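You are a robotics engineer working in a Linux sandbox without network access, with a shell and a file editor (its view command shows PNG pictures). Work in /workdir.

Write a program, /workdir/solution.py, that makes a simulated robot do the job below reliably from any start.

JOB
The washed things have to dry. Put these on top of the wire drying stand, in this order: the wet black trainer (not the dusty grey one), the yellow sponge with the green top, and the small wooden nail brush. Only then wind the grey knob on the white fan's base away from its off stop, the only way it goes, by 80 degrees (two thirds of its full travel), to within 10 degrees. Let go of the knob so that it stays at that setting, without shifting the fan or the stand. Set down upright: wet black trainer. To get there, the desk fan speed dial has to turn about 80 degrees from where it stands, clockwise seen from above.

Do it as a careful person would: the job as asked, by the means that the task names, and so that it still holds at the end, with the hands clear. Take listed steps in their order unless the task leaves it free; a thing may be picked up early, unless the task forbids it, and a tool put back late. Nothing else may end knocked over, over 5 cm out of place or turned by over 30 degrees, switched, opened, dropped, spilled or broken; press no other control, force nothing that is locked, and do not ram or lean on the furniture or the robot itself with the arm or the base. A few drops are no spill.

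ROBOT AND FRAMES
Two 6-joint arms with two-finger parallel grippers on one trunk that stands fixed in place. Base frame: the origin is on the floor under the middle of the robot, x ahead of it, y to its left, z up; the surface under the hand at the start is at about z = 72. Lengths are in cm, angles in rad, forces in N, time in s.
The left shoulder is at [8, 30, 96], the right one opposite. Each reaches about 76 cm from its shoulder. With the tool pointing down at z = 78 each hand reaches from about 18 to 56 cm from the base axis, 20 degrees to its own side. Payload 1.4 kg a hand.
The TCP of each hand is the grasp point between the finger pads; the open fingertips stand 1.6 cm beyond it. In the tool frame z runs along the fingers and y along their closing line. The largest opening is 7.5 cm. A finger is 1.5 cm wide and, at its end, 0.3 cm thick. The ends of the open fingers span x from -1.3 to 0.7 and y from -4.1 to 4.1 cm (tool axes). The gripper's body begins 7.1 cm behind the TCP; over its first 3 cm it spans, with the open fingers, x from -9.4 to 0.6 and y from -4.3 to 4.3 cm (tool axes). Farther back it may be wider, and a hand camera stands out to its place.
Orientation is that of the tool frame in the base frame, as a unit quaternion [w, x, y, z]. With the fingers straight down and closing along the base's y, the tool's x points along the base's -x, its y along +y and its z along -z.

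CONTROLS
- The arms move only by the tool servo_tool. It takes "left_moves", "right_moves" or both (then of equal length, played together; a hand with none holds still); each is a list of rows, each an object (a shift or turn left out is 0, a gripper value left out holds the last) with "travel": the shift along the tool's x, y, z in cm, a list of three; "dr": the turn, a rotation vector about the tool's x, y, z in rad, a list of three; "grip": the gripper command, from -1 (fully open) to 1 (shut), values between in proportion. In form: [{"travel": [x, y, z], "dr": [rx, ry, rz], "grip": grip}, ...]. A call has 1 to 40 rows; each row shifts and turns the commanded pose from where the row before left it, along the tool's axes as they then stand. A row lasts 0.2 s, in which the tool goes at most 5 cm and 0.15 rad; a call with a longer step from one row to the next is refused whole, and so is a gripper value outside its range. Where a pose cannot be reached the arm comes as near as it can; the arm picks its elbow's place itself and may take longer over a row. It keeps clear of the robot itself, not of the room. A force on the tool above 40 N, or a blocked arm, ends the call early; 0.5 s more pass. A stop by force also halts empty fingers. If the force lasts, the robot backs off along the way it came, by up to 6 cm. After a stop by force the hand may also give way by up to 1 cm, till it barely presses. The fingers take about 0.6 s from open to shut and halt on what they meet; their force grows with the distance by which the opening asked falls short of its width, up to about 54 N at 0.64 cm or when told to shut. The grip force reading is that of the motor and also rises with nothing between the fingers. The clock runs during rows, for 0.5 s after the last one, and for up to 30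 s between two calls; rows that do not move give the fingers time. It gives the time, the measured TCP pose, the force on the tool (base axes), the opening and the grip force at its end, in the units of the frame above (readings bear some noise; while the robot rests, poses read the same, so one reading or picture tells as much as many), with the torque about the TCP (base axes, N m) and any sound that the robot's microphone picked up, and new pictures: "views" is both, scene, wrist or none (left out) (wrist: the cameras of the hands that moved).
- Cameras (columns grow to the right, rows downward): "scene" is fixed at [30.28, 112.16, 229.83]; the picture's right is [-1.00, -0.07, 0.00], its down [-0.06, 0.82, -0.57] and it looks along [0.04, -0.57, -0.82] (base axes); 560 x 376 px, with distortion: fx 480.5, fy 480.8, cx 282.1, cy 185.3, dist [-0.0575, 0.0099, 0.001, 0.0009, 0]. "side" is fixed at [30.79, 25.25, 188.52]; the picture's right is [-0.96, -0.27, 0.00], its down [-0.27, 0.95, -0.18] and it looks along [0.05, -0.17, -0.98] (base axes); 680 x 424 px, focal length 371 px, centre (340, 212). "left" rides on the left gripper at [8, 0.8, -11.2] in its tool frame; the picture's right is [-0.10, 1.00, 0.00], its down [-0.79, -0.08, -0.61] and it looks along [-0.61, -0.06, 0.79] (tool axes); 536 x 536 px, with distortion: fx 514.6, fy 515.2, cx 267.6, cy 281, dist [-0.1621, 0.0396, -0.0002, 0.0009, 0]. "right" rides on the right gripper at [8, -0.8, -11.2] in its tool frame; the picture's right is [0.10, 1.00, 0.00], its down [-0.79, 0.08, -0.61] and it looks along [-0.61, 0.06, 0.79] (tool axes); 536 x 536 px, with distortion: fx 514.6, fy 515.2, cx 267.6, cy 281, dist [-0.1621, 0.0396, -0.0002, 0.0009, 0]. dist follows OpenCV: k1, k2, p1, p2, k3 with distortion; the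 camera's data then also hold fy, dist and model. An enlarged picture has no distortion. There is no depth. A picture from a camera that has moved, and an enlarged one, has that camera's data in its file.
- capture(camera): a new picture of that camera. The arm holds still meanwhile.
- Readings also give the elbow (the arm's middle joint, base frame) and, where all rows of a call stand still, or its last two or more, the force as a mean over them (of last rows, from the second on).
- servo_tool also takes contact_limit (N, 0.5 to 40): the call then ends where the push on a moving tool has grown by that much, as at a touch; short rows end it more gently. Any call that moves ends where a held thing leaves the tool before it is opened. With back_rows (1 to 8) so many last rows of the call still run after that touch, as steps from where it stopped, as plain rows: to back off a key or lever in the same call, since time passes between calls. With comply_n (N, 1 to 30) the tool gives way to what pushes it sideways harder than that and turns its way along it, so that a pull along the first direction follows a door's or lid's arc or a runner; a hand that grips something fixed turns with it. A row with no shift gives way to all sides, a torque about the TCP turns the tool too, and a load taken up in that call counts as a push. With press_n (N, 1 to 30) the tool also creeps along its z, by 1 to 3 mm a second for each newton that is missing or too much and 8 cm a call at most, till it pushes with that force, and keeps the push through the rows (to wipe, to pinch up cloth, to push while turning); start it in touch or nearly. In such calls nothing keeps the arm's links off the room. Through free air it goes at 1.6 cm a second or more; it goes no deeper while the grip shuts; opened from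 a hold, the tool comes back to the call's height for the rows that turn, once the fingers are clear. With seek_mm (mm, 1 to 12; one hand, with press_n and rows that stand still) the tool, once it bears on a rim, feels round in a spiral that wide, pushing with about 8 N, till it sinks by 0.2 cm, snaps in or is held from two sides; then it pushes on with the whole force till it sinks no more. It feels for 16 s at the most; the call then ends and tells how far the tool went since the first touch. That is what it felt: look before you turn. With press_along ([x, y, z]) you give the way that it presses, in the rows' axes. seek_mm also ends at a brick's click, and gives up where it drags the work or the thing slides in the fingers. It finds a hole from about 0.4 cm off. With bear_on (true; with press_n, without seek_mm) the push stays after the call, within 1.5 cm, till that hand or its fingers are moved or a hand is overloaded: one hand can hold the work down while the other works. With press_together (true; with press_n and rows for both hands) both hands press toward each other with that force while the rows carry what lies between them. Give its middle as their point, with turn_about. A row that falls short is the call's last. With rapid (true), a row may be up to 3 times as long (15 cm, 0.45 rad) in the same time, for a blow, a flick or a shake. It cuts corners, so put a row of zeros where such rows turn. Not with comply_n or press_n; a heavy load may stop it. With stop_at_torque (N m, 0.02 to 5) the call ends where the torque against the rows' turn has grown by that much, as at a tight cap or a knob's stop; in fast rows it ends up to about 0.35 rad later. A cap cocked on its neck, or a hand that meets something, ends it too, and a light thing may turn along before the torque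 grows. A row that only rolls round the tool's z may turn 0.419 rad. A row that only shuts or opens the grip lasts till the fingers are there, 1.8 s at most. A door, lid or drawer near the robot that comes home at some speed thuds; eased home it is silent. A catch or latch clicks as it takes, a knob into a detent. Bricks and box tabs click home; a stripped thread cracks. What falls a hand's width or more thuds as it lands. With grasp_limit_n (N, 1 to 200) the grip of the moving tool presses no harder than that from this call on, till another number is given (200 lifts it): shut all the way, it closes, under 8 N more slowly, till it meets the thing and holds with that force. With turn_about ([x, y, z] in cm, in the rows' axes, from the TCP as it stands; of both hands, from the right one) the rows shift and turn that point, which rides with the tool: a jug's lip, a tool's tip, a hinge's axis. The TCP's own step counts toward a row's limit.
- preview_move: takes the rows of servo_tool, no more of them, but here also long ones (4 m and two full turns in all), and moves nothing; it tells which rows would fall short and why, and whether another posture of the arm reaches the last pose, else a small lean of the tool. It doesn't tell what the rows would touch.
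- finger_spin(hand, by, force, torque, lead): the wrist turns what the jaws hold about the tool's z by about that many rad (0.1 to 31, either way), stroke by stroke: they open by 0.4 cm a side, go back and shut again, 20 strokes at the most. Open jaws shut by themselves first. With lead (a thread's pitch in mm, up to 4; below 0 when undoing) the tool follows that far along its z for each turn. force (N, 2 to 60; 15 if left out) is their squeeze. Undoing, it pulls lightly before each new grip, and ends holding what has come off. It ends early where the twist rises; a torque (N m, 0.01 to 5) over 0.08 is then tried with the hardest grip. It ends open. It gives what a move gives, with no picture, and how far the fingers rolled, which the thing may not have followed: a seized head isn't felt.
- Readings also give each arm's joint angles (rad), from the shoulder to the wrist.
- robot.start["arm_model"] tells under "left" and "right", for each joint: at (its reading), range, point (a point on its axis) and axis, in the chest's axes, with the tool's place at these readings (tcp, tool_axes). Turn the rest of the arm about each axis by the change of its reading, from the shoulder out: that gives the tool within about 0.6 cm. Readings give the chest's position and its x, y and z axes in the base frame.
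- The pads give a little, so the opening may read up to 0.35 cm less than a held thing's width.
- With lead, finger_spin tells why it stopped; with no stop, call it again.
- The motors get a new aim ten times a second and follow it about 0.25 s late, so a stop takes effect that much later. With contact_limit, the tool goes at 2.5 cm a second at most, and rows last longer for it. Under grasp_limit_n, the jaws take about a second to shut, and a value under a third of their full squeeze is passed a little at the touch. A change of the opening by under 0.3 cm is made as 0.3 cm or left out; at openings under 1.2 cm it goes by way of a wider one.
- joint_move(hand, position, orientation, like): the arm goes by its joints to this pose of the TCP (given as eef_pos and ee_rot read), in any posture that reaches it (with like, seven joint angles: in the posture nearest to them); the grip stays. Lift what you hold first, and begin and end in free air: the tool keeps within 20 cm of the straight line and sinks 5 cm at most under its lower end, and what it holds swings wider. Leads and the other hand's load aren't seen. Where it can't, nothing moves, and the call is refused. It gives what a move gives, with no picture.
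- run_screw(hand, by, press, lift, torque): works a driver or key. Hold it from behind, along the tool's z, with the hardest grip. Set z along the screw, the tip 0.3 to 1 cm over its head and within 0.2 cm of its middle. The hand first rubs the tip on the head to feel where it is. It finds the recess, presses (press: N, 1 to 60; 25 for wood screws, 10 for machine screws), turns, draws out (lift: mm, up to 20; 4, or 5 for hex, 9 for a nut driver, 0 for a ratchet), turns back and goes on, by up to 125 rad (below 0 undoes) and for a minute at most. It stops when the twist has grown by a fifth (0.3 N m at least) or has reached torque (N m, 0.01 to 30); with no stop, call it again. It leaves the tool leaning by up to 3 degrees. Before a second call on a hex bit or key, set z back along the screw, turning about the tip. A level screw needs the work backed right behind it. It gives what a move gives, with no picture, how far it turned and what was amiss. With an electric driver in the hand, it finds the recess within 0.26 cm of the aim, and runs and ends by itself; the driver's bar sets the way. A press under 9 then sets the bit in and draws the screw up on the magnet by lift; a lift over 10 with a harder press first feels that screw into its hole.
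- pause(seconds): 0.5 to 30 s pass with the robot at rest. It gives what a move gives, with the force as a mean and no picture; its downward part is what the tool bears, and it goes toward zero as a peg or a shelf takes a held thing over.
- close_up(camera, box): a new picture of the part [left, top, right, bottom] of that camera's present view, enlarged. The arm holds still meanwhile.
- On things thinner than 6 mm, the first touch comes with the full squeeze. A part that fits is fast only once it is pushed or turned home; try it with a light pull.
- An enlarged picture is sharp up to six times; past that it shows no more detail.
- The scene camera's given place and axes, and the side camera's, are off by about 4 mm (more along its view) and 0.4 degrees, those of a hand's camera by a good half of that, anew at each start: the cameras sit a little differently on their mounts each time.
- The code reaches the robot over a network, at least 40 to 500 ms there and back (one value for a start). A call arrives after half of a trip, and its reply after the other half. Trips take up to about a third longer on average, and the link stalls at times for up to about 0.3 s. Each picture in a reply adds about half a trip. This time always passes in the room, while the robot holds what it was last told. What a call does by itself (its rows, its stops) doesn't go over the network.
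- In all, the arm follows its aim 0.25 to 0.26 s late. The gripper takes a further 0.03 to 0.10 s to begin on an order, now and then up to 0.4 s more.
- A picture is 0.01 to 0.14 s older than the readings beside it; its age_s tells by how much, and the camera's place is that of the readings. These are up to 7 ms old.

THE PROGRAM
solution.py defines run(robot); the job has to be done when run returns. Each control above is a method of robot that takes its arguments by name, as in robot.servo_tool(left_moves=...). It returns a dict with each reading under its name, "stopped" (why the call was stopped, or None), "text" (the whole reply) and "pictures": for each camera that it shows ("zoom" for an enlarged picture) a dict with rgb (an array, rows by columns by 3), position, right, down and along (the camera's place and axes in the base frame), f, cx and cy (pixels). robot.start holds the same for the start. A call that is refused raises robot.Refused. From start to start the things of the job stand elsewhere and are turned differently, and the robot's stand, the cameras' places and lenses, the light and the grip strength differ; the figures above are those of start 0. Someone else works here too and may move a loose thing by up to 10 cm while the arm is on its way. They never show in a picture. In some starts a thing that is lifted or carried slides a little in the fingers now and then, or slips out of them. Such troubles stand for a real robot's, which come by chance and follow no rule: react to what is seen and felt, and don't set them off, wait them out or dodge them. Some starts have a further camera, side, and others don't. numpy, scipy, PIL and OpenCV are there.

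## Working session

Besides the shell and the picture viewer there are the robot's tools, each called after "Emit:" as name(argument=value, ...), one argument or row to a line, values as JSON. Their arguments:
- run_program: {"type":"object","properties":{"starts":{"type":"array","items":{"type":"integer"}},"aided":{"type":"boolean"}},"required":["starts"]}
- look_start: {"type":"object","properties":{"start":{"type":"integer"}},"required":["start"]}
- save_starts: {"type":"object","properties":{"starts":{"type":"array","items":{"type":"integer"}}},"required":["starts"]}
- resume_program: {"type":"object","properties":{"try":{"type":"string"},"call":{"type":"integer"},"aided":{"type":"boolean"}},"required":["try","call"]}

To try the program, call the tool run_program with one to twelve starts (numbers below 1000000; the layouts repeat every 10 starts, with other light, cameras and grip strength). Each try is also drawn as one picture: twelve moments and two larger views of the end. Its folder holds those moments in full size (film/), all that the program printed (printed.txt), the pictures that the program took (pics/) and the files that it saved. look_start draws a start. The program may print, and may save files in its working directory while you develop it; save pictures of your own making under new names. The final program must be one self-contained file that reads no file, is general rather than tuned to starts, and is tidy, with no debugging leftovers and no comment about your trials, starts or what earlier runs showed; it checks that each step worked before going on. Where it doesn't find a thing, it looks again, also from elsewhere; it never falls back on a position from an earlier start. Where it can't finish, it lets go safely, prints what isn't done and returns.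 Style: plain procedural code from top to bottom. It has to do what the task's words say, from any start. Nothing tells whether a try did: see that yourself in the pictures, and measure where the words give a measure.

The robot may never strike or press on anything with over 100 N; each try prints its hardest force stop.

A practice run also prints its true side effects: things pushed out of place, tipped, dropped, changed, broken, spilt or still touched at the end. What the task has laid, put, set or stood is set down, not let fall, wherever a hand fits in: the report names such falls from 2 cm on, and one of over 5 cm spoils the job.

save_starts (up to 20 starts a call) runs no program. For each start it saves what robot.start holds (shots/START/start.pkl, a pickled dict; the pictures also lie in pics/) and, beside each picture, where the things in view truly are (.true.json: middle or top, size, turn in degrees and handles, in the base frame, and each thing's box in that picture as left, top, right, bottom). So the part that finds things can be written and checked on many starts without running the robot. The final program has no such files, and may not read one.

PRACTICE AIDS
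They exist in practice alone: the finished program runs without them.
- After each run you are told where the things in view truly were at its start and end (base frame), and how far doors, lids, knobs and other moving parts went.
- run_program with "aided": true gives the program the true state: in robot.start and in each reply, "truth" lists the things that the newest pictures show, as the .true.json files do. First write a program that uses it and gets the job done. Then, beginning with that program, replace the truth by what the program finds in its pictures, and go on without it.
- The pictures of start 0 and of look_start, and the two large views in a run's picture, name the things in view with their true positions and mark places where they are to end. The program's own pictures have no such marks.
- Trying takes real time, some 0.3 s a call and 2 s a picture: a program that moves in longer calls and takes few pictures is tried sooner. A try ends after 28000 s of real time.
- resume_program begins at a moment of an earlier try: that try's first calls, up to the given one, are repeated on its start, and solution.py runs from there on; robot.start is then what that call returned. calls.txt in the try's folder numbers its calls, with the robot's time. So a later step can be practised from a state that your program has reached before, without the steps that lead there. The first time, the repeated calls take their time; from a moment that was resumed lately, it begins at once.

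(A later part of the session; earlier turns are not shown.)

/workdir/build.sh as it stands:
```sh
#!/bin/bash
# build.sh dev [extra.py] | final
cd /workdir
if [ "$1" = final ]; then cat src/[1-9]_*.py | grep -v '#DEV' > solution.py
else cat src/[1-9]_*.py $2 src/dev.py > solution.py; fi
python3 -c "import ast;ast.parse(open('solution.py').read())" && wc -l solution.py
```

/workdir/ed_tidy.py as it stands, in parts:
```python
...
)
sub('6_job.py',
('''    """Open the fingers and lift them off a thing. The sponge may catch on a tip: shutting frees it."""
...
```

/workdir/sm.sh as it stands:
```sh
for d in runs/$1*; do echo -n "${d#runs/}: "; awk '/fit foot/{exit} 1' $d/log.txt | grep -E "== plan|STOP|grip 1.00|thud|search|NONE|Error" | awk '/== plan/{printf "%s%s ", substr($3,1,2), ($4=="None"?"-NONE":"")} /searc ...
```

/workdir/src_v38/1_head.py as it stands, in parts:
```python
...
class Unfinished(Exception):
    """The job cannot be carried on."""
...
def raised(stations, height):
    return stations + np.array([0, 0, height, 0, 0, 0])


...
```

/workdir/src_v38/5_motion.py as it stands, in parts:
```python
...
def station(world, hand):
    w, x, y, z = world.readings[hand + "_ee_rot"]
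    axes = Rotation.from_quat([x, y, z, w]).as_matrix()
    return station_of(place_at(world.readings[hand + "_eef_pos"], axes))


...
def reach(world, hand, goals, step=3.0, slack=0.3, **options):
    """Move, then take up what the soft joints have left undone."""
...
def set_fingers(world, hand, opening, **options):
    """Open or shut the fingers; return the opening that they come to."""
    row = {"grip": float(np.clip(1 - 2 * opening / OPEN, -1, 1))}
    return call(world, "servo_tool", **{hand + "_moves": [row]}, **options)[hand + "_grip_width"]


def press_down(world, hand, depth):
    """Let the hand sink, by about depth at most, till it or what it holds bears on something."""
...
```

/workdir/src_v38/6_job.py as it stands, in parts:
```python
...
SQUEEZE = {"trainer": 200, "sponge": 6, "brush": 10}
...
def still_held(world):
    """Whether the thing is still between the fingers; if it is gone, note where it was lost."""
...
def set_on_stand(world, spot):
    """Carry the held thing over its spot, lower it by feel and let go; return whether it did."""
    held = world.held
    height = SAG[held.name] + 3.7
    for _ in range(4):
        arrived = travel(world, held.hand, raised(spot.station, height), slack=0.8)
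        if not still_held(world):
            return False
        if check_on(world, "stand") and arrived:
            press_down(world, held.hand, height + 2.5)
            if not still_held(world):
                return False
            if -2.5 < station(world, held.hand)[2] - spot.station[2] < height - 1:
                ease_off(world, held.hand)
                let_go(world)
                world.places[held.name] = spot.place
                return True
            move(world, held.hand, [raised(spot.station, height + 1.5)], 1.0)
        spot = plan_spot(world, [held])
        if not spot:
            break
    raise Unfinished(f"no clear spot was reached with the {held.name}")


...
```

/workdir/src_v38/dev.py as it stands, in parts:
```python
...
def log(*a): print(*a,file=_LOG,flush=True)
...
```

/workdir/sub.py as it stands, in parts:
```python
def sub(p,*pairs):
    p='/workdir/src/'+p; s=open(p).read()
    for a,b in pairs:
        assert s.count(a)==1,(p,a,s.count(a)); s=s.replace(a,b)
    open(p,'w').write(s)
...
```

Emit:
run_program(
  starts=[180,181,182,183,184,185,186,187,188,189],
  aided=true,
)

```text
start 180: the program ran to its end; ended at 331 s after 143 calls; force stops 0; side effects: none; picture: runs/071_start180/film.png
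truly, at the start (base frame, cm): wet trainer middle [39.6, 39.9, 77.5], turned -78.0 degrees; wire drying stand top [57.4, 5.8, 84.8], turned -154.0 degrees; sponge middle [38.1, -32.7, 73.6]; nail brush middle [31.5, 12.0, 73.7], turned 63.0 degrees; desk fan speed dial middle [61.3, -28.2, 76.7], turned to 0.0 degrees (shut 0.0, open 120.0); desk fan vanes middle [63.5, -30.0, 98.5], turned to -0.6 degrees (shut 0.0, open 180.0); desk fan middle [66.7, -32.6, 91.9], turned -129.0 degrees; wire drying stand middle [57.4, 5.8, 78.4], turned -154.0 degrees
truly, at the end (base frame, cm): wet trainer middle [60.5, 9.4, 90.3], turned -36.0 degrees; wire drying stand top [57.4, 5.8, 84.8], turned -153.0 degrees; sponge middle [54.0, -2.4, 86.4]; nail brush middle [46.4, 8.1, 86.5], turned 99.0 degrees; desk fan speed dial middle [61.3, -28.2, 76.7], turned to 79.1 degrees (shut 0.0, open 120.0); desk fan vanes middle [63.5, -30.0, 98.5], turned to 101611.6 degrees (shut 0.0, open 180.0)
truly, parts that move: desk fan speed dial turns from 0 (shut) to 120 (open) degrees: 0 at the start, 0 to 79.1 on the way, 79.1 at the end; desk fan vanes turns from 0 (shut) to 180 (open) degrees: -0.6 at the start, -0.6 to 101612 on the way, 101612 at the end
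Done: trainer, sponge and brush are on the stand, and the knob is set.

start 181: the program ran to its end; ended at 336 s after 141 calls; force stops 0; side effects: none; picture: runs/071_start181/film.png
truly, at the start (base frame, cm): wet trainer middle [33.0, 32.4, 77.5], turned -66.0 degrees; wire drying stand top [58.2, 3.7, 84.8], turned -93.0 degrees; sponge middle [34.2, -17.0, 73.6]; nail brush middle [38.3, 10.6, 73.7], turned 118.0 degrees; desk fan speed dial middle [61.3, -28.2, 76.7], turned to 0.0 degrees (shut 0.0, open 120.0); desk fan vanes middle [63.5, -30.0, 98.5], turned to -0.6 degrees (shut 0.0, open 180.0); desk fan middle [66.7, -32.6, 91.9], turned -129.0 degrees; wire drying stand middle [58.2, 3.7, 78.4], turned -93.0 degrees
truly, at the end (base frame, cm): wet trainer middle [59.7, 10.2, 90.3], turned -50.0 degrees; wire drying stand top [58.2, 3.7, 84.8], turned -93.0 degrees; sponge middle [53.2, -4.7, 86.4]; nail brush middle [53.1, 4.6, 86.5], turned 155.0 degrees; desk fan speed dial middle [61.3, -28.2, 76.7], turned to 78.5 degrees (shut 0.0, open 120.0); desk fan vanes middle [63.5, -30.0, 98.5], turned to 96160.5 degrees (shut 0.0, open 180.0)
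truly, parts that move: desk fan speed dial turns from 0 (shut) to 120 (open) degrees: 0 at the start, 0 to 78.5 on the way, 78.5 at the end; desk fan vanes turns from 0 (shut) to 180 (open) degrees: -0.6 at the start, -0.6 to 96160.5 on the way, 96160.5 at the end
Done: trainer, sponge and brush are on the stand, and the knob is set.

start 182: the program ran to its end; ended at 440 s after 196 calls; force stops 0; side effects: none; picture: runs/071_start182/film.png
truly, at the start (base frame, cm): wet trainer middle [42.0, 41.7, 77.5], turned -95.0 degrees; wire drying stand top [60.4, 4.9, 84.8], turned -96.0 degrees; sponge middle [46.3, -22.0, 73.6]; nail brush middle [35.2, 1.8, 73.7], turned 12.0 degrees; desk fan speed dial middle [66.3, -28.2, 76.7], turned to 0.0 degrees (shut 0.0, open 120.0); desk fan vanes middle [68.5, -30.0, 98.5], turned to -0.6 degrees (shut 0.0, open 180.0); desk fan middle [71.7, -32.6, 91.9], turned -129.0 degrees; wire drying stand middle [60.4, 4.9, 78.4], turned -96.0 degrees
truly, at the end (base frame, cm): wet trainer middle [58.1, 15.3, 90.3], turned -16.0 degrees; wire drying stand top [60.4, 4.9, 84.8], turned -96.0 degrees; sponge middle [66.9, -4.1, 86.4]; nail brush middle [54.2, -2.6, 86.5], turned 33.0 degrees; desk fan speed dial middle [66.3, -28.1, 76.7], turned to 82.1 degrees (shut 0.0, open 120.0)
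truly, parts that move: desk fan speed dial turns from 0 (shut) to 120 (open) degrees: 0 at the start, 0 to 82.1 on the way, 82.1 at the end; desk fan vanes turns from 0 (shut) to 180 (open) degrees: -0.6 at the start, -0.6 to 177156 on the way, 177156 at the end
Done: trainer, sponge and brush are on the stand, and the knob is set.

start 183: the program ran to its end; ended at 331 s after 143 calls; force stops 0; side effects: none; picture: runs/071_start183/film.png
truly, at the start (base frame, cm): wet trainer middle [49.3, 30.1, 77.5], turned 180.0 degrees; wire drying stand top [58.8, 0.8, 84.8], turned -180.0 degrees; sponge middle [33.5, -22.6, 73.6]; nail brush middle [28.6, 0.5, 73.7], turned 42.0 degrees; desk fan speed dial middle [61.3, -28.2, 76.7], turned to 0.0 degrees (shut 0.0, open 120.0); desk fan vanes middle [63.5, -30.0, 98.5], turned to -0.6 degrees (shut 0.0, open 180.0); desk fan middle [66.7, -32.6, 91.9], turned -129.0 degrees; wire drying stand middle [58.8, 0.8, 78.4], turned -180.0 degrees
truly, at the end (base frame, cm): wet trainer middle [52.8, 8.4, 90.3], turned 149.0 degrees; wire drying stand top [58.8, 0.8, 84.8], turned -180.0 degrees; sponge middle [62.5, -6.8, 86.4]; nail brush middle [49.1, -2.5, 86.5], turned 154.0 degrees; desk fan speed dial middle [61.3, -28.2, 76.7], turned to 79.5 degrees (shut 0.0, open 120.0); desk fan vanes middle [63.5, -30.0, 98.5], turned to 108626.7 degrees (shut 0.0, open 180.0)
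truly, parts that move: desk fan speed dial turns from 0 (shut) to 120 (open) degrees: 0 at the start, 0 to 79.5 on the way, 79.5 at the end; desk fan vanes turns from 0 (shut) to 180 (open) degrees: -0.6 at the start, -0.6 to 108627 on the way, 108627 at the end
Done: trainer, sponge and brush are on the stand, and the knob is set.

start 184: the program ran to its end; ended at 332 s after 142 calls; force stops 0; side effects: none; picture: runs/071_start184/film.png
truly, at the start (base frame, cm): wet trainer middle [32.7, 36.1, 77.5], turned 26.0 degrees; wire drying stand top [53.4, -0.4, 84.8], turned 166.0 degrees; sponge middle [29.0, -14.1, 73.6]; nail brush middle [27.9, 9.2, 73.7], turned -127.0 degrees; desk fan speed dial middle [56.3, -33.2, 76.7], turned to 0.0 degrees (shut 0.0, open 120.0); desk fan vanes middle [58.5, -35.0, 98.5], turned to -0.6 degrees (shut 0.0, open 180.0); desk fan middle [61.7, -37.6, 91.9], turned -129.0 degrees; wire drying stand middle [53.4, -0.4, 78.4], turned 166.0 degrees; desk fan cord middle [76.3, -47.8, 73.2]
truly, at the end (base frame, cm): wet trainer middle [43.9, 4.4, 90.3], turned -97.0 degrees; wire drying stand top [53.4, -0.4, 84.8], turned 166.0 degrees; sponge middle [60.3, -7.6, 86.4]; nail brush middle [56.4, 5.2, 86.5], turned -64.0 degrees; desk fan speed dial middle [56.3, -33.1, 76.7], turned to 79.9 degrees (shut 0.0, open 120.0); desk fan vanes middle [58.5, -34.9, 98.5], turned to 111780.8 degrees (shut 0.0, open 180.0); desk fan middle [61.7, -37.6, 91.9], turned -129.0 degrees
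truly, parts that move: desk fan speed dial turns from 0 (shut) to 120 (open) degrees: 0 at the start, 0 to 79.9 on the way, 79.9 at the end; desk fan vanes turns from 0 (shut) to 180 (open) degrees: -0.6 at the start, -0.6 to 111781 on the way, 111781 at the end
Done: trainer, sponge and brush are on the stand, and the knob is set.

start 185: the program ran to its end; ended at 339 s after 152 calls; force stops 0; side effects: none; picture: runs/071_start185/film.png
truly, at the start (base frame, cm): wet trainer middle [51.5, 33.1, 77.5], turned -178.0 degrees; wire drying stand top [53.1, 4.3, 84.8], turned -80.0 degrees; sponge middle [38.5, -26.2, 73.6]; nail brush middle [29.2, 6.0, 73.7], turned 65.0 degrees; desk fan speed dial middle [61.3, -28.2, 76.7], turned to 0.0 degrees (shut 0.0, open 120.0); desk fan vanes middle [63.5, -30.0, 98.5], turned to -0.6 degrees (shut 0.0, open 180.0); desk fan middle [66.7, -32.6, 91.9], turned -129.0 degrees; wire drying stand middle [53.1, 4.3, 78.4], turned -80.0 degrees
truly, at the end (base frame, cm): wet trainer middle [50.9, 11.0, 90.3], turned 170.0 degrees; wire drying stand top [53.1, 4.3, 84.8], turned -80.0 degrees; sponge middle [59.4, -2.2, 86.4]; nail brush middle [46.7, -2.4, 86.5], turned 46.0 degrees; desk fan speed dial middle [61.3, -28.2, 76.7], turned to 78.9 degrees (shut 0.0, open 120.0); desk fan vanes middle [63.5, -30.0, 98.5], turned to 98406.6 degrees (shut 0.0, open 180.0)
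truly, parts that move: desk fan speed dial turns from 0 (shut) to 120 (open) degrees: 0 at the start, 0 to 78.9 on the way, 78.9 at the end; desk fan vanes turns from 0 (shut) to 180 (open) degrees: -0.6 at the start, -0.6 to 98406.6 on the way, 98406.6 at the end
Done: trainer, sponge and brush are on the stand, and the knob is set.

start 186: the program ran to its end; ended at 381 s after 148 calls; force stops 0; side effects: none; picture: runs/071_start186/film.png
truly, at the start (base frame, cm): wet trainer middle [53.0, 39.5, 77.5], turned 133.0 degrees; wire drying stand top [49.1, 2.7, 84.8], turned 91.0 degrees; sponge middle [29.5, -24.0, 73.6]; nail brush middle [29.2, 13.4, 73.7], turned -105.0 degrees; desk fan speed dial middle [61.3, -28.2, 76.7], turned to 0.0 degrees (shut 0.0, open 120.0); desk fan vanes middle [63.5, -30.0, 98.5], turned to -0.6 degrees (shut 0.0, open 180.0); desk fan middle [66.7, -32.6, 91.9], turned -129.0 degrees; wire drying stand middle [49.1, 2.7, 78.4], turned 91.0 degrees
truly, at the end (base frame, cm): wet trainer middle [49.6, 10.6, 90.3], turned -156.0 degrees; wire drying stand top [49.1, 2.7, 84.8], turned 91.0 degrees; sponge middle [53.7, -3.7, 86.4]; nail brush middle [40.9, -5.5, 86.5], turned -102.0 degrees; desk fan speed dial middle [61.3, -28.1, 76.7], turned to 78.3 degrees (shut 0.0, open 120.0); desk fan vanes middle [63.5, -30.0, 98.5], turned to 101712.6 degrees (shut 0.0, open 180.0)
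truly, parts that move: desk fan speed dial turns from 0 (shut) to 120 (open) degrees: 0 at the start, 0 to 78.3 on the way, 78.3 at the end; desk fan vanes turns from 0 (shut) to 180 (open) degrees: -0.6 at the start, -0.6 to 101713 on the way, 101713 at the end
Done: trainer, sponge and brush are on the stand, and the knob is set.

start 187: the program ran to its end; ended at 433 s after 171 calls; force stops 0; side effects: none; picture: runs/071_start187/film.png
truly, at the start (base frame, cm): wet trainer middle [43.2, 36.4, 77.5], turned 170.0 degrees; wire drying stand top [58.0, 5.5, 84.8], turned 83.0 degrees; sponge middle [44.2, -23.5, 73.6]; nail brush middle [36.4, 16.0, 73.7], turned 152.0 degrees; desk fan speed dial middle [66.3, -28.2, 76.7], turned to 0.0 degrees (shut 0.0, open 120.0); desk fan vanes middle [68.5, -30.0, 98.5], turned to -0.6 degrees (shut 0.0, open 180.0); wire drying stand middle [58.0, 5.5, 78.4], turned 83.0 degrees; desk fan middle [71.7, -32.6, 91.9], turned -129.0 degrees
truly, at the end (base frame, cm): wet trainer middle [56.6, 17.3, 90.3], turned 153.0 degrees; wire drying stand top [58.0, 5.5, 84.8], turned 83.0 degrees; sponge middle [56.5, -2.5, 86.4]; nail brush middle [51.5, 7.7, 86.5], turned 124.0 degrees; desk fan speed dial middle [66.3, -28.2, 76.7], turned to 78.8 degrees (shut 0.0, open 120.0)
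truly, parts that move: desk fan speed dial turns from 0 (shut) to 120 (open) degrees: 0 at the start, 0 to 78.8 on the way, 78.8 at the end; desk fan vanes turns from 0 (shut) to 180 (open) degrees: -0.6 at the start, -0.6 to 97624.3 on the way, 97624.3 at the end
Done: trainer, sponge and brush are on the stand, and the knob is set.

start 188: the program ran to its end; ended at 341 s after 150 calls; force stops 0; side effects: none; picture: runs/071_start188/film.png
truly, at the start (base frame, cm): wet trainer middle [36.9, 36.9, 77.5], turned 47.0 degrees; wire drying stand top [49.9, 3.6, 84.8], turned 176.0 degrees; sponge middle [30.0, -29.0, 73.6]; nail brush middle [24.9, 5.3, 73.7], turned 91.0 degrees; desk fan speed dial middle [56.3, -28.2, 76.7], turned to 0.0 degrees (shut 0.0, open 120.0); wire drying stand middle [49.9, 3.6, 78.4], turned 176.0 degrees; desk fan vanes middle [58.5, -30.0, 98.5], turned to -0.6 degrees (shut 0.0, open 180.0); desk fan middle [61.7, -32.6, 91.9], turned -129.0 degrees
truly, at the end (base frame, cm): wet trainer middle [51.2, 7.8, 90.3], turned -26.0 degrees; wire drying stand top [49.9, 3.6, 84.8], turned 177.0 degrees; sponge middle [42.1, -1.4, 86.4]; nail brush middle [53.6, -4.0, 86.5], turned 10.0 degrees; desk fan speed dial middle [56.3, -28.2, 76.7], turned to 78.7 degrees (shut 0.0, open 120.0); desk fan vanes middle [58.5, -30.0, 98.5], turned to 124991.1 degrees (shut 0.0, open 180.0); desk fan middle [61.7, -32.6, 91.9], turned -129.0 degrees
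truly, parts that move: desk fan speed dial turns from 0 (shut) to 120 (open) degrees: 0 at the start, 0 to 78.7 on the way, 78.7 at the end; desk fan vanes turns from 0 (shut) to 180 (open) degrees: -0.6 at the start, -0.6 to 124991 on the way, 124991 at the end
Done: trainer, sponge and brush are on the stand, and the knob is set.

start 189: the program ran to its end; ended at 492 s after 189 calls; force stops 0; side effects: none; picture: runs/071_start189/film.png
truly, at the start (base frame, cm): wet trainer middle [46.7, 40.6, 77.5], turned -136.0 degrees; wire drying stand top [51.6, 4.8, 84.8], turned 89.0 degrees; sponge middle [28.9, -14.9, 73.6]; nail brush middle [29.2, 14.9, 73.7], turned 52.0 degrees; desk fan speed dial middle [61.3, -28.2, 76.7], turned to 0.0 degrees (shut 0.0, open 120.0); desk fan vanes middle [63.5, -30.0, 98.5], turned to -0.6 degrees (shut 0.0, open 180.0); desk fan middle [66.7, -32.6, 91.9], turned -129.0 degrees; wire drying stand middle [51.6, 4.8, 78.4], turned 89.0 degrees
truly, at the end (base frame, cm): wet trainer middle [51.5, 13.1, 90.3], turned -167.0 degrees; wire drying stand top [51.6, 4.8, 84.8], turned 89.0 degrees; sponge middle [56.3, -2.8, 86.4]; nail brush middle [43.5, -2.4, 86.5], turned 50.0 degrees; desk fan speed dial middle [61.3, -28.2, 76.7], turned to 83.4 degrees (shut 0.0, open 120.0); desk fan vanes middle [63.5, -30.0, 98.5], turned to 233023.8 degrees (shut 0.0, open 180.0)
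truly, parts that move: desk fan speed dial turns from 0 (shut) to 120 (open) degrees: 0 at the start, 0 to 83.4 on the way, 83.4 at the end; desk fan vanes turns from 0 (shut) to 180 (open) degrees: -0.6 at the start, -0.6 to 233024 on the way, 233024 at the end
Done: trainer, sponge and brush are on the stand, and the knob is set.
```

```bash
cd /workdir && ./sm.sh 071; grep -l FELL runs/071*/log.txt; for s in 182 189; do echo == $s; awk '/fit foot/{f=1} f' runs/071_start$s/log.txt | grep -E "READ|sight|truth desk fan speed|grip 1.00|STOP|fit foot" | cut -c1-120 | head -50; done
```

```text
071_start180: sf.83 ss.76 st.66 ss.81 sb.79 tr (0.91) (0.88) sp (5.35) (0.0) br (3.57) |0.1/0.0|77.6/79.1
071_start181: sf.90 ss.88 st.65 ss.80 sb.82 tr (0.82) (0.82) sp (5.34) (0.07) br (3.74) |-3.1/0.0|75.3/78.5
071_start182: sf.89 ss.92 st.71 ss.84 sb.71 tr st.71 tr (0.74) (0.74) (0.48) (0.48) tr (0.48) (0.48) sp (5.24) (2.14) LEFT STOP (0.0) br (3.56) |1.4/0.0|77.1/77.7|80.8/82.1
071_start183: sf.87 ss.91 st.76 ss.78 sb.62 tr (0.98) (0.94) sp (5.63) (0.0) br (3.64) |-3.0/0.0|78.2/79.5
071_start184: sf.91 ss.89 st.67 ss.83 sb.78 tr (0.96) (0.93) sp (5.25) (0.0) br (3.55) |-1.7/0.0|77.8/79.9
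071_start185: sf.84 ss.82 st.72 ss.59 sb.85 tr (0.64) (0.63) sp (5.36) (0.0) br (3.6) |-0.5/0.0|76.3/78.9
071_start186: sf.92 ss.87 st.76 ss.63 sb.75 tr (0.97) (0.96) sp (5.52) (0.0) br (3.78) |-3.2/0.0|77.4/78.3
071_start187: sf.81 ss.82 st.66 ss.79 sb.75 tr (0.95) (0.95) sp (5.29) (0.0) br (3.58) LEFT STOP (0.0) sb.84 sb.96 br (3.58) |-0.6/0.0|75.9/78.8
071_start188: sf.82 ss.71 st.58 ss.64 sb.82 tr (0.75) (0.75) sp (5.59) (0.0) br (3.63) |-0.7/0.0|78.6/78.7
071_start189: sf.79 ss.86 st.64 ss.49 sb.52 ss.00 ss.75 tr (0.92) (0.85) sp (5.59) (0.0) br sb.62 br (3.84) |0.0/0.0|75.6/78.4|81.0/83.4
runs/071_start182/log.txt
== 182
   fit foot #40 q 0.85 up [ 1. -0.] moved 2.3 err [-1.4  0.3 -0.2 -1.6] tilt None
   READ 1.4 true 0.0
   fit foot #43 q 0.46 up [-1. -0.] moved 1.2 err [-0.4 -0.2 -0.2 -2.1] tilt None
   sight [ 0.7   0.5  -0.11] dark 0.44
 335.8 r n1 grip 1.00 66.3 -28.2 76.5 -26.7 0.6 65.3 w 3.13 F [4 0 0]  
      truth desk fan speed dial [66.3, -28.2, 76.7]   19.5
      truth desk fan speed dial [66.3, -28.2, 76.7]   19.0
 346.9 r n1 grip 1.00 66.5 -28.3 76.4 -26.6 0.6 65.3 w 3.1 F [4 0 0]  
      truth desk fan speed dial [66.3, -28.2, 76.7]   39.1
      truth desk fan speed dial [66.3, -28.1, 76.7]   38.6
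 358.4 r n1 grip 1.00 66.4 -28.3 76.5 -26.8 0.2 65.3 w 3.15 F [3 0 0]  
      truth desk fan speed dial [66.3, -28.1, 76.7]   58.6
      truth desk fan speed dial [66.3, -28.1, 76.7]   59.7
      truth desk fan speed dial [66.3, -28.1, 76.7]   59.1
 370.0 r n1 grip 1.00 66.5 -28.2 76.5 -26.7 0.3 65.2 w 3.15 F [2 0 0]  
      truth desk fan speed dial [66.3, -28.1, 76.7]   77.7
   fit foot #46 q 0.81 up [ 0. -0.] moved 1.6 err [-0.9 -0.   0.2 -2.4] tilt None
   READ 77.1 true 77.7
   fit foot #49 q 0.55 up [ 1. -1.] moved 0.4 err [-0.7  0.1  0.  -2.2] tilt None
   sight [ 0.53  0.38 -0.41] dark 0.33
 414.3 r n1 grip 1.00 66.2 -28.0 76.8 -34.6 0.1 63.8 w 3.13 F [-4  0  2]  
      truth desk fan speed dial [66.3, -28.1, 76.7]   82.1
   fit foot #52 q 0.84 up [-0. -0.] moved 0.9 err [-0.7 -0.   0.  -1.9] tilt None
   READ 80.8 true 82.1
== 189
   fit foot #39 q 0.85 up [-1.  3.] moved 1.9 err [ 0.  -0.2  1.1 -0.2] tilt None
   READ 0.0 true 0.0
   fit foot #42 q 0.46 up [-2.  3.] moved 0.5 err [-0.1 -0.5  1.  -1.2] tilt None
   sight [-0.49  0.28 -0.38] dark 0.64
 371.9 r n1 grip 1.00 60.4 -27.6 76.8 -25.5 -2.6 67.4 w 3.15 F [2 0 0]  
      truth desk fan speed dial [61.3, -28.2, 76.7]   18.9
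 385.0 r n1 grip 1.00 60.3 -27.6 76.9 -25.6 -2.9 67.1 w 3.13 F [2 1 0]  
      truth desk fan speed dial [61.3, -28.2, 76.7]   38.0
 397.9 r n1 grip 1.00 60.6 -27.6 77.4 -25.7 -2.1 68.3 w 3.04 F [0 0 0]  
      truth desk fan speed dial [61.3, -28.2, 76.7]   59.3
 409.5 r n1 grip 1.00 60.6 -27.7 77.3 -25.9 -2.1 68.0 w 3.16 F [ 2  0 -1]  
      truth desk fan speed dial [61.3, -28.2, 76.7]   78.3
   fit foot #45 q 0.80 up [-1.  3.] moved 1.0 err [-0.3 -0.1  1.4 -0.8] tilt None
   READ 75.6 true 78.4
   fit foot #48 q 0.49 up [-0.  3.] moved 0.4 err [-0.6 -0.   1.3 -0.9] tilt None
   sight [ 0.24  0.26 -0.83] dark 0.42
 461.9 r n1 grip 1.00 60.8 -27.7 77.3 -32.9 -2.3 66.7 w 3.09 F [0 0 2]  
      truth desk fan speed dial [61.3, -28.2, 76.7]   83.1
   fit foot #51 q 0.81 up [-1.  3.] moved 1.1 err [-0.3  0.2  1.5  0.2] tilt None
   READ 81.0 true 83.4
```

```bash
cd /workdir && grep -vE "^ +path" runs/071_start182/log.txt | cut -c1-135 | sed -n '8,112p'
```

```text
   fit trainer #3 q 0.71 up [0. 0.] moved 0.6 err [0.2 0.6 0.  1.1] tilt 0
== plan trainer ('left', '45.1 47.9 77.8 -73.9 8.0 28.0', '1.9', '->', '56.2 19.2 90.6 -14.4 8.0 28.0', '8.7')
  51.1 l n1 grip -1.00 20.9 33.0 100.1 10.1 0.1 15.0 w 7.5 F [1 0 1]  
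  55.6 l n14  43.3 50.1 86.5 -73.9 8.1 27.7 w 7.5 F [-6 -6  0]  
   fit collar #4 q 0.49 up [0. 0.] moved 2.4 err [-1.4 -1.   0.9  1.1] tilt 0
  57.2 l n1 grip -1.00 43.3 50.1 86.5 -74.0 8.0 27.6 w 7.5 F [-4 -5  0]  
  59.1 l n6  42.5 49.9 89.5 -73.9 6.8 28.1 w 7.5 F [-3 -2 -3]  
  60.0 l n1 grip -1.00 42.5 49.9 89.5 -73.9 6.8 28.1 w 7.5 F [ 0 -1 -2]  
  62.5 l n9  41.4 52.5 96.1 -73.7 9.3 27.4 w 7.5 F [-3 -4 -1]  
  67.0 l n15  21.3 33.3 99.9 9.3 -0.4 15.7 w 7.5 F [1 2 2]  
   search trainer #6 q 0.71 (array([42.1, 42.2, 72. ]), array([0., 0., 1.])) err [0.1 0.5 0.  2.7] tilt 0
   fit trainer #8 q 0.71 up [0. 0.] moved 0.2 err [0.  0.6 0.  2.2] tilt 0
== plan trainer ('left', '39.8 48.6 77.8 -82.8 -8.0 22.0', '1.9', '->', '54.1 13.4 90.6 -14.4 -8.0 22.0', '7.4')
  86.8 l n1 grip -1.00 21.3 33.3 99.9 9.2 -0.3 15.5 w 7.5 F [0 0 1]  
  91.5 l n15  40.1 51.0 86.2 -82.0 -8.3 22.0 w 7.5 F [2 0 0]  
   fit collar #9 q 0.70 up [0. 0.] moved 1.7 err [-0.9 -0.6  0.7  2.2] tilt 0
  93.5 l n4  39.5 48.2 83.8 -83.2 -8.8 21.8 w 7.5 F [ 4  4 -1]  
  94.5 l n1  39.6 47.5 83.6 -82.9 -8.7 22.1 w 7.5 F [ 5  4 -1]  
   fit collar #10 q 0.77 up [0. 0.] moved 0.3 err [-0.7 -0.5  0.5  2.2] tilt 0
  96.3 l n1 grip -0.17 39.5 47.4 83.6 -82.8 -8.3 22.0 w 4.39 F [-1  0 -2]  
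  98.2 l n6  40.0 47.7 82.8 -82.7 -6.6 21.4 w 4.39 F [0 0 1]  
   aside 0.30
 100.4 l n5  39.7 47.6 79.2 -82.7 -6.6 21.4 w 4.39 F [-1  0  3]  
 101.7 l n2  39.0 47.4 78.2 -82.5 -7.8 22.0 w 4.39 F [-3 -3  3]  
   target 39.1 47.5 78.3 -82.8 -8.0 22.0
      truth wet trainer [42.1, 42.2, 77.7] -85.0 2 
 105.2 l n1 grip 1.00 38.4 47.2 78.0 -83.1 -9.6 22.3 w 0.74 F [1 0 2]  
 106.2 l n1 grip 1.00 38.4 47.2 78.0 -83.1 -9.6 22.3 w 0.74 F [2 1 2]  
      truth wet trainer [43.1, 42.9, 81.2] -85.0 3 
 108.0 l n6  39.4 47.8 81.6 -82.7 -9.3 21.9 w 0.74 F [-2 -1 -4]  
      truth wet trainer [43.4, 43.1, 83.2] -85.0 4 
 109.2 l n2  39.7 47.9 83.6 -82.6 -7.9 21.4 w 0.74 F [ 3  3 -4]  
      truth wet trainer [59.1, 14.4, 96.6] -17.0 27 
 116.0 l n24  53.5 13.4 98.5 -14.1 -8.4 19.9 w 0.48 F [10 -2  0]  
      truth wet trainer [59.3, 14.6, 94.3] -17.0 27 
 117.1 l n1  54.9 13.2 98.6 -14.5 -8.0 24.9 w 0.48 F [-12   3  -9]  
      truth wet trainer [59.1, 14.6, 94.5] -17.0 28 
 118.2 l n2  54.3 13.3 98.2 -14.4 -8.0 22.2 w 0.48 F [-4  2 -2]  
 119.1 l n1 grip 1.00 54.3 13.3 98.2 -14.4 -8.0 22.2 w 0.48 F [ 0  1 -1]  
   fit stand #12 q 0.87 up [0. 0.] moved 0.1 err [0.4 0.2 0.  0.4] tilt 0
      truth wet trainer [59.4, 14.6, 94.3] -17.0 26 
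 125.2 l n20 PRESS 54.4 13.3 97.7 -14.5 -7.9 23.6 w 0.48 F [ 5 -1  5]  
 126.1 l n1 grip 1.00 54.4 13.3 97.7 -14.5 -7.9 23.6 w 0.48 F [3 0 4]  
      truth wet trainer [58.9, 14.7, 95.1] -17.0 29 
 127.3 l n2  53.3 13.6 97.3 -13.9 -7.7 17.9 w 0.48 F [-8  3 -6]  
== plan trainer ('left', '39.8 48.6 77.8 -82.8 -8.0 22.0', '1.9', '->', '54.1 13.4 90.6 -14.4 -8.0 22.0', '7.4')
      truth wet trainer [59.2, 14.5, 94.8] -16.0 27 
 136.5 l n9  54.3 13.3 98.2 -14.3 -7.6 23.4 w 0.48 F [-8  2 -6]  
 137.4 l n1 grip 1.00 54.4 13.3 98.3 -14.3 -7.6 23.6 w 0.48 F [-1  0 -2]  
   fit stand #14 q 0.88 up [0. 0.] moved 0.1 err [0.5 0.2 0.  0.3] tilt 0
      truth wet trainer [60.0, 14.3, 93.9] -16.0 25 
 143.1 l n20 PRESS 55.0 13.2 97.1 -14.7 -7.7 25.6 w 0.48 F [ 7 -3  4]  
      truth wet trainer [60.5, 14.1, 93.8] -16.0 24 
 145.4 l n8 PRESS 55.4 13.1 96.8 -14.8 -7.7 26.6 w 0.48 F [ 5 -1  2]  
 146.3 l n1 grip 1.00 55.4 13.1 96.8 -14.8 -7.7 26.6 w 0.48 F [ 3 -2  3]  
 147.2 l n1  55.4 13.1 96.8 -14.8 -7.7 26.6 w 0.48 F [-4  2 -1]  
      truth wet trainer [60.2, 14.2, 93.9] -17.0 24 
 148.1 l n1  55.1 13.2 97.1 -14.7 -7.6 25.6 w 0.48 F [-7  1 -3]  
      truth wet trainer [58.1, 15.3, 90.3] -16.0 0 
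 149.4 l n1 grip -0.17 55.1 13.2 97.1 -14.8 -7.6 25.6 w 4.39 F [-1  0 -1]  
 151.3 l n6  54.9 13.7 100.7 -14.5 -7.5 25.2 w 4.39 F [ 0 -1  1]  
 152.2 l n1 grip -0.17 55.0 13.6 100.8 -14.6 -7.5 25.5 w 4.39 F [ 3 -1  1]  
 153.2 l n8  55.0 13.7 101.2 -14.7 -7.5 26.1 w 4.39 F [-3  0 -1]  
   FELL SHORT time_s: 153.2
left_eef_pos: [55.05, 13.66, 101.21]
left_ee_rot: [0.215, 0.11, 0.966, -0.092]
left_wrist_force: [-3.2, 0.3, -1.3]
left_torque: [-0.01, -0.07, 0.06]
left_grip_width: 4.39
left_grip_force: 0.0
left_joint angles: [0.281, 0.949, 0.0, 0.312, 1.421, 1.464, 0.08]
left_elbow: [28.5, 23.49, 11
 157.2 l n14  21.2 33.4 99.4 9.9 -0.1 13.9 w 4.39 F [ 0 -2 -4]  
   fit trainer #16 q 0.74 up [-0.  0.] moved 3.1 err [-0.1  0.1  0.   0.3] tilt 0
== plan sponge ('right', '47.0 -21.8 74.3 7.3 0.0 35.0', '1.9', '->', '63.1 -2.6 87.1 32.7 0.0 49.0', '12.9')
 163.9 r n1 grip -1.00 21.0 -32.9 100.0 -10.1 -0.2 15.2 w 7.5 F [0 0 0]  
 167.2 r n11  43.3 -22.4 83.0 7.0 0.4 34.6 w 7.5 F [ 1 -1  1]  
   fit sponge #17 q 0.91 up [0. 0.] moved 2.4 err [-1.6 -0.   0.3 -0.4] tilt None
 169.0 r n3  44.2 -22.2 80.7 7.7 0.2 35.9 w 7.5 F [1 0 2]  
 170.1 r n2  44.3 -21.9 79.4 8.5 -0.2 34.3 w 7.5 F [-4 -1  1]  
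   fit sponge #18 q 0.85 up [0. 0.] moved 0.8 err [-0.8 -0.1  0.3 -1. ] tilt None
 171.5 r n1 grip -1.00 44.3 -21.9 79.4 8.5 -0.2 34.3 w 7.5 F [-3 -1  0]  
 173.6 r n7  45.7 -22.0 78.7 7.8 0.0 35.2 w 7.5 F [-1  0  1]  
   fit sponge #19 q 0.85 up [0. 0.] moved 0.7 err [-0.3 -0.1 -0.2 -1.7] tilt None
   fit open fingers #19 q 0.19 up [33.  5.] moved 0.3 
   centre off -0.12
   aside 0.18
 177.2 r n9  45.5 -22.1 78.4 7.4 0.1 35.3 w 7.5 F [-1  0  2]  
   fit sponge #20 q 0.84 up [0. 0.] moved 0.6 err [-0.4 -0.2 -0.1 -1.4] tilt None
   fit open fingers #20 q 0.19 up [33.  4.] moved 0.3 
   centre off -0.05
   aside 0.11
 180.7 r n5  45.6 -22.1 74.7 7.3 -0.0 35.2 w 7.5 F [ 0 -1  3]  
   target 45.5 -22.2 74.6 7.3 0.0 35.0
   fit sponge #21 q 0.62 up [0. 0.] moved 0.3 err [-0.8 -0.3  0.1 -1. ] tilt None
      truth sponge [46.3, -21.9, 73.6]   
 183.4 r n1 grip 1.00 45.6 -22.1 74.6 7.2 -0.0 35.3 w 5.24 F [-1  1  3]  
      truth sponge [45.5, -22.2, 77.3]   
 185.3 r n6  44.8 -22.4 78.7 7.2 -0.1 33.7 w 4.9 F [-1  0 -5]  
      truth sponge [46.2, -22.0, 78.4]   
 186.4 r n2  45.5 -22.2 79.7 7.0 -0.0 34.6 w 4.9 F [ 0  1 -3]  
      truth sponge [64.0, -2.1, 92.2]   
 192.2 r n18  63.1 -2.8 93.3 32.2 -0.6 50.2 w 4.9 F [-13  -6  -2]  
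      truth sponge [63.8, -1.8, 90.8]   
 193.3 r n2  63.0 -2.6 91.9 32.9 0.1 48.9 w 4.9 F [-5 -2 -1]  
```

```bash
cd /workdir && cat > t45.py <<'EOF'
import glob,re,sys
import numpy as np
R={'wet trainer':[], 'sponge':[], 'nail brush':[]}
for f in sorted(sum((glob.glob('runs/%s*/log.txt'%p) for p in sys.argv[1:]),[])):
    L=open(f).read().split('\n'); last={}; pressed=False; cur=None
    for i,l in enumerate(L):
        m=re.match(r"== plan (\w+) (RIGHTING)?",l)
        if m: cur={'trainer':'wet trainer','sponge':'sponge','brush':'nail brush'}[m[1]] if not m[2] else None
        m=re.match(r" +truth (wet trainer|sponge|nail brush) \[(.*?)\] ?(\S*) ?(\S*)",l)
        if m:
            new=(np.array(m[2].split(','),float),m[4],i)
            nxt=[x for x in L[i+1:i+5] if 'truth' not in x][:1]
            if m[1]==cur and pressed and nxt and ' grip ' in nxt[0] and 'grip 1.00' not in nxt[0] and m[1] in last and last[m[1]][0][2]>84:
                R[m[1]].append((round(last[m[1]][0][2]-new[0][2],1),last[m[1]][1],f[5:17])); pressed=False
            last[m[1]]=new
        if 'PRESS' in l: pressed=True
for k,v in R.items():
    v.sort(reverse=True); print(k,len(v),[(float(a),b,c) for a,b,c in v[:12]], np.percentile([x[0] for x in v],[50,75,90]))
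EOF
python3 t45.py 04 05 06 07
```

```text
wet trainer 70 [(3.6, '24', '071_start182'), (2.1, '12', '060_start167'), (1.8, '8', '057_start145'), (1.5, '9', '071_start184'), (1.5, '9', '059_start151'), (1.4, '7', '060_start166'), (1.4, '6', '062_start179'), (1.4, '6', '062_start172'), (1.3, '4', '059_start154'), (1.2, '5', '059_start152'), (1.2, '3', '060_start162'), (1.1, '6', '059_start142')] [0.7 0.9 1.4]
sponge 58 [(0.4, '', '071_start183'), (0.4, '', '059_start152'), (0.3, '', '071_start182'), (0.3, '', '060_start163'), (0.3, '', '057_start145'), (0.3, '', '057_start143'), (0.2, '', '062_start172'), (0.2, '', '060_start162'), (0.2, '', '060_start161'), (0.2, '', '059_start153'), (0.2, '', '059_start142'), (0.2, '', '043_start139')] [0.1   0.175 0.23 ]
nail brush 76 [(23.1, '4', '062_start171'), (13.7, '0', '062_start175'), (3.0, '46', '043_start134'), (1.4, '21', '070_start178'), (0.8, '1', '057_start143'), (0.7, '6', '042_start71/'), (0.7, '4', '071_start183'), (0.7, '11', '071_start189'), (0.6, '7', '041_start126'), (0.6, '5', '043_start131'), (0.6, '4', '060_start161'), (0.6, '1', '071_start180')] [0.3  0.5  0.65]
```

```bash
cd /workdir && python3 - <<'EOF'
from sub import *
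sub('6_job.py',
 ('''            press_down(world, held.hand, height + 2.5)
            if not still_held(world):
''','''            press_down(world, held.hand, height + 2.5)
            if held.name == "trainer" and station(world, held.hand)[2] > spot.station[2] + 2.5:
                # Only its toe may be down. Held loosely, it swings level.
                log('   loosen %.1f'%(station(world, held.hand)[2] - spot.station[2])) #DEV
                set_fingers(world, held.hand, 0, grasp_limit_n=8)
                press_down(world, held.hand, height + 2.5)
                set_fingers(world, held.hand, 0, grasp_limit_n=SQUEEZE["trainer"])
            if not still_held(world):
'''))
EOF
cat > x_tr.py <<'EOF'
def set_knob(world,by): pass
_pos=put_on_stand
def put_on_stand(world,name):
    _pos(world,name)
    raise Unfinished('test')
EOF
./build.sh dev x_tr.py
```

```text
1596 solution.py
```

Emit:
run_program(
  starts=[182,167],
  aided=true,
)

```text
start 182: the program ran to its end; ended at 92 s after 37 calls; force stops 0; side effects: none; picture: runs/072_start182/film.png
truly, at the start (base frame, cm): wet trainer middle [42.0, 41.7, 77.5], turned -95.0 degrees; wire drying stand top [60.4, 4.9, 84.8], turned -96.0 degrees; sponge middle [46.3, -22.0, 73.6]; nail brush middle [35.2, 1.8, 73.7], turned 12.0 degrees; desk fan speed dial middle [66.3, -28.2, 76.7], turned to 0.0 degrees (shut 0.0, open 120.0); desk fan vanes middle [68.5, -30.0, 98.5], turned to -0.6 degrees (shut 0.0, open 180.0); desk fan middle [71.7, -32.6, 91.9], turned -129.0 degrees; wire drying stand middle [60.4, 4.9, 78.4], turned -96.0 degrees
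truly, at the end (base frame, cm): wet trainer middle [60.5, 14.9, 90.3], turned -23.0 degrees; wire drying stand top [60.4, 4.9, 84.8], turned -96.0 degrees; sponge middle [46.3, -22.0, 73.6]; nail brush middle [35.2, 1.8, 73.7], turned 12.0 degrees; desk fan speed dial middle [66.3, -28.2, 76.7], turned to 0.0 degrees (shut 0.0, open 120.0)
truly, parts that move: desk fan speed dial turns from 0 (shut) to 120 (open) degrees: 0 at the start, 0 to 0 on the way, 0 at the end; desk fan vanes turns from 0 (shut) to 180 (open) degrees: -0.6 at the start, -0.6 to -0.6 on the way, -0.6 at the end
Not done: trainer on the stand, sponge on the stand, brush on the stand, knob set (test).

start 167: the program ran to its end; ended at 96 s after 36 calls; force stops 0; side effects: none; picture: runs/072_start167/film.png
truly, at the start (base frame, cm): wet trainer middle [43.2, 36.4, 77.5], turned 170.0 degrees; wire drying stand top [58.0, 5.5, 84.8], turned 83.0 degrees; sponge middle [44.2, -23.5, 73.6]; nail brush middle [36.4, 16.0, 73.7], turned 152.0 degrees; desk fan speed dial middle [66.3, -28.2, 76.7], turned to 0.0 degrees (shut 0.0, open 120.0); desk fan vanes middle [68.5, -30.0, 98.5], turned to -0.6 degrees (shut 0.0, open 180.0); wire drying stand middle [58.0, 5.5, 78.4], turned 83.0 degrees; desk fan middle [71.7, -32.6, 91.9], turned -129.0 degrees
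truly, at the end (base frame, cm): wet trainer middle [56.7, 16.8, 90.3], turned 154.0 degrees; wire drying stand top [58.0, 5.5, 84.8], turned 83.0 degrees; sponge middle [44.2, -23.5, 73.6]; nail brush middle [36.4, 16.0, 73.7], turned 152.0 degrees; desk fan speed dial middle [66.3, -28.2, 76.7], turned to 0.0 degrees (shut 0.0, open 120.0)
truly, parts that move: desk fan speed dial turns from 0 (shut) to 120 (open) degrees: 0 at the start, 0 to 0 on the way, 0 at the end; desk fan vanes turns from 0 (shut) to 180 (open) degrees: -0.6 at the start, -0.6 to -0.6 on the way, -0.6 at the end
Not done: trainer on the stand, sponge on the stand, brush on the stand, knob set (test).
```

```bash
cd /workdir && grep -B3 -A8 -E "loosen" runs/072*/log.txt | cut -c1-150; grep -B1 -A1 PRESS runs/072*/log.txt | cut -c1-140; cat > x_tilt.py <<'EOF'
def set_knob(world,by): pass
_pos=put_on_stand
def put_on_stand(world,name):
    _pos(world,name)
    raise Unfinished('test')
_sos=set_on_stand
def set_on_stand(world,spot):
    h=world.held.hand
    reach(world,h,[raised(station(world,h),5)],1.0,slack=1)
    for L in (45,40,35,30,26,22,18,14,10):
        set_fingers(world,h,0,grasp_limit_n=L); log('LIMIT',L,_T['wet trainer']['tilt'])
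        if _T['wet trainer']['tilt']>14: break
    set_fingers(world,h,0,grasp_limit_n=200)
    return _sos(world,spot)
EOF
./build.sh dev x_tilt.py
```

```text
runs/072_start167/log.txt-      truth wet trainer [57.0, 16.7, 90.6] 155.0 2 
runs/072_start167/log.txt:  78.5 l n20 PRESS 61.8 11.4 91.5 -24.7 -7.8 39.6 w 0.95 F [14 -3  1]  
runs/072_start167/log.txt-      truth wet trainer [57.1, 16.6, 90.4] 155.0 1 
runs/072_start167/log.txt:  80.8 l n8 PRESS 61.9 11.3 91.4 -24.9 -7.7 40.4 w 0.95 F [ 5 -2  1]  
runs/072_start167/log.txt-  81.7 l n1  61.9 11.4 91.5 -24.9 -7.7 40.4 w 0.95 F [ 5 -2 -1]  
--
runs/072_start182/log.txt-      truth wet trainer [60.5, 14.8, 91.5] -23.0 4 
runs/072_start182/log.txt:  75.0 l n20 PRESS 56.5 19.1 92.0 -14.2 8.3 28.0 w 0.69 F [ 2 -1  0]  
runs/072_start182/log.txt-      truth wet trainer [60.5, 14.7, 91.0] -23.0 5 
runs/072_start182/log.txt:  77.3 l n8 PRESS 56.6 19.1 91.5 -14.2 8.4 28.4 w 0.69 F [ 8 -1  4]  
runs/072_start182/log.txt-      truth wet trainer [60.6, 14.7, 91.0] -23.0 5 
1605 solution.py
```

Emit:
run_program(
  starts=[192,193,196,198],
  aided=true,
)

```text
start 192: the program ran to its end; ended at 105 s after 48 calls; force stops 0; side effects: none; picture: runs/073_start192/film.png
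truly, at the start (base frame, cm): wet trainer middle [42.0, 41.7, 77.5], turned -95.0 degrees; wire drying stand top [60.4, 4.9, 84.8], turned -96.0 degrees; sponge middle [46.3, -22.0, 73.6]; nail brush middle [35.2, 1.8, 73.7], turned 12.0 degrees; desk fan speed dial middle [66.3, -28.2, 76.7], turned to 0.0 degrees (shut 0.0, open 120.0); desk fan vanes middle [68.5, -30.0, 98.5], turned to -0.6 degrees (shut 0.0, open 180.0); desk fan middle [71.7, -32.6, 91.9], turned -129.0 degrees; wire drying stand middle [60.4, 4.9, 78.4], turned -96.0 degrees
truly, at the end (base frame, cm): wet trainer middle [60.0, 11.2, 90.3], turned -44.0 degrees; wire drying stand top [60.4, 4.9, 84.8], turned -96.0 degrees; sponge middle [46.3, -22.0, 73.6]; nail brush middle [35.2, 1.8, 73.7], turned 12.0 degrees; desk fan speed dial middle [66.3, -28.2, 76.7], turned to 0.0 degrees (shut 0.0, open 120.0)
truly, parts that move: desk fan speed dial turns from 0 (shut) to 120 (open) degrees: 0 at the start, 0 to 0 on the way, 0 at the end; desk fan vanes turns from 0 (shut) to 180 (open) degrees: -0.6 at the start, -0.6 to -0.6 on the way, -0.6 at the end
Not done: trainer on the stand, sponge on the stand, brush on the stand, knob set (test).

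start 193: the program ran to its end; ended at 114 s after 48 calls; force stops 0; side effects: none; picture: runs/073_start193/film.png
truly, at the start (base frame, cm): wet trainer middle [49.3, 30.1, 77.5], turned 180.0 degrees; wire drying stand top [58.8, 0.8, 84.8], turned -180.0 degrees; sponge middle [33.5, -22.6, 73.6]; nail brush middle [28.6, 0.5, 73.7], turned 42.0 degrees; desk fan speed dial middle [61.3, -28.2, 76.7], turned to 0.0 degrees (shut 0.0, open 120.0); desk fan vanes middle [63.5, -30.0, 98.5], turned to -0.6 degrees (shut 0.0, open 180.0); desk fan middle [66.7, -32.6, 91.9], turned -129.0 degrees; wire drying stand middle [58.8, 0.8, 78.4], turned -180.0 degrees
truly, at the end (base frame, cm): wet trainer middle [54.1, 8.6, 90.3], turned 178.0 degrees; wire drying stand top [58.8, 0.8, 84.8], turned -180.0 degrees; sponge middle [33.5, -22.6, 73.6]; nail brush middle [28.6, 0.5, 73.7], turned 42.0 degrees; desk fan speed dial middle [61.3, -28.2, 76.7], turned to 0.0 degrees (shut 0.0, open 120.0); desk fan vanes middle [63.5, -30.0, 98.5], turned to -0.6 degrees (shut 0.0, open 180.0)
truly, parts that move: desk fan speed dial turns from 0 (shut) to 120 (open) degrees: 0 at the start, 0 to 0 on the way, 0 at the end; desk fan vanes turns from 0 (shut) to 180 (open) degrees: -0.6 at the start, -0.6 to -0.6 on the way, -0.6 at the end
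Not done: trainer on the stand, sponge on the stand, brush on the stand, knob set (test).

start 196: the program ran to its end; ended at 124 s after 46 calls; force stops 0; side effects: none; picture: runs/073_start196/film.png
truly, at the start (base frame, cm): wet trainer middle [53.0, 39.5, 77.5], turned 133.0 degrees; wire drying stand top [49.1, 2.7, 84.8], turned 91.0 degrees; sponge middle [29.5, -24.0, 73.6]; nail brush middle [29.2, 13.4, 73.7], turned -105.0 degrees; desk fan speed dial middle [61.3, -28.2, 76.7], turned to 0.0 degrees (shut 0.0, open 120.0); desk fan vanes middle [63.5, -30.0, 98.5], turned to -0.6 degrees (shut 0.0, open 180.0); desk fan middle [66.7, -32.6, 91.9], turned -129.0 degrees; wire drying stand middle [49.1, 2.7, 78.4], turned 91.0 degrees
truly, at the end (base frame, cm): wet trainer middle [49.7, 10.7, 90.3], turned -159.0 degrees; wire drying stand top [49.1, 2.7, 84.8], turned 91.0 degrees; sponge middle [29.5, -24.0, 73.6]; nail brush middle [29.2, 13.4, 73.7], turned -105.0 degrees; desk fan speed dial middle [61.3, -28.2, 76.7], turned to 0.0 degrees (shut 0.0, open 120.0); desk fan vanes middle [63.5, -30.0, 98.5], turned to -0.6 degrees (shut 0.0, open 180.0)
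truly, parts that move: desk fan speed dial turns from 0 (shut) to 120 (open) degrees: 0 at the start, 0 to 0 on the way, 0 at the end; desk fan vanes turns from 0 (shut) to 180 (open) degrees: -0.6 at the start, -0.6 to -0.6 on the way, -0.6 at the end
Not done: trainer on the stand, sponge on the stand, brush on the stand, knob set (test).

start 198: the program ran to its end; ended at 190 s after 71 calls; force stops 0; side effects: none; picture: runs/073_start198/film.png
truly, at the start (base frame, cm): wet trainer middle [36.9, 36.9, 77.5], turned 47.0 degrees; wire drying stand top [49.9, 3.6, 84.8], turned 176.0 degrees; sponge middle [30.0, -29.0, 73.6]; nail brush middle [24.9, 5.3, 73.7], turned 91.0 degrees; desk fan speed dial middle [56.3, -28.2, 76.7], turned to 0.0 degrees (shut 0.0, open 120.0); wire drying stand middle [49.9, 3.6, 78.4], turned 176.0 degrees; desk fan vanes middle [58.5, -30.0, 98.5], turned to -0.6 degrees (shut 0.0, open 180.0); desk fan middle [61.7, -32.6, 91.9], turned -129.0 degrees
truly, at the end (base frame, cm): wet trainer middle [53.2, 9.8, 90.3], turned -16.0 degrees; wire drying stand top [49.9, 3.6, 84.8], turned 177.0 degrees; sponge middle [30.0, -29.0, 73.6]; nail brush middle [24.9, 5.3, 73.7], turned 91.0 degrees; desk fan speed dial middle [56.3, -28.2, 76.7], turned to 0.0 degrees (shut 0.0, open 120.0); desk fan vanes middle [58.5, -30.0, 98.5], turned to -0.6 degrees (shut 0.0, open 180.0); desk fan middle [61.7, -32.6, 91.9], turned -129.0 degrees
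truly, parts that move: desk fan speed dial turns from 0 (shut) to 120 (open) degrees: 0 at the start, 0 to 0 on the way, 0 at the end; desk fan vanes turns from 0 (shut) to 180 (open) degrees: -0.6 at the start, -0.6 to -0.6 on the way, -0.6 at the end
Not done: trainer on the stand, sponge on the stand, brush on the stand, knob set (test).
```

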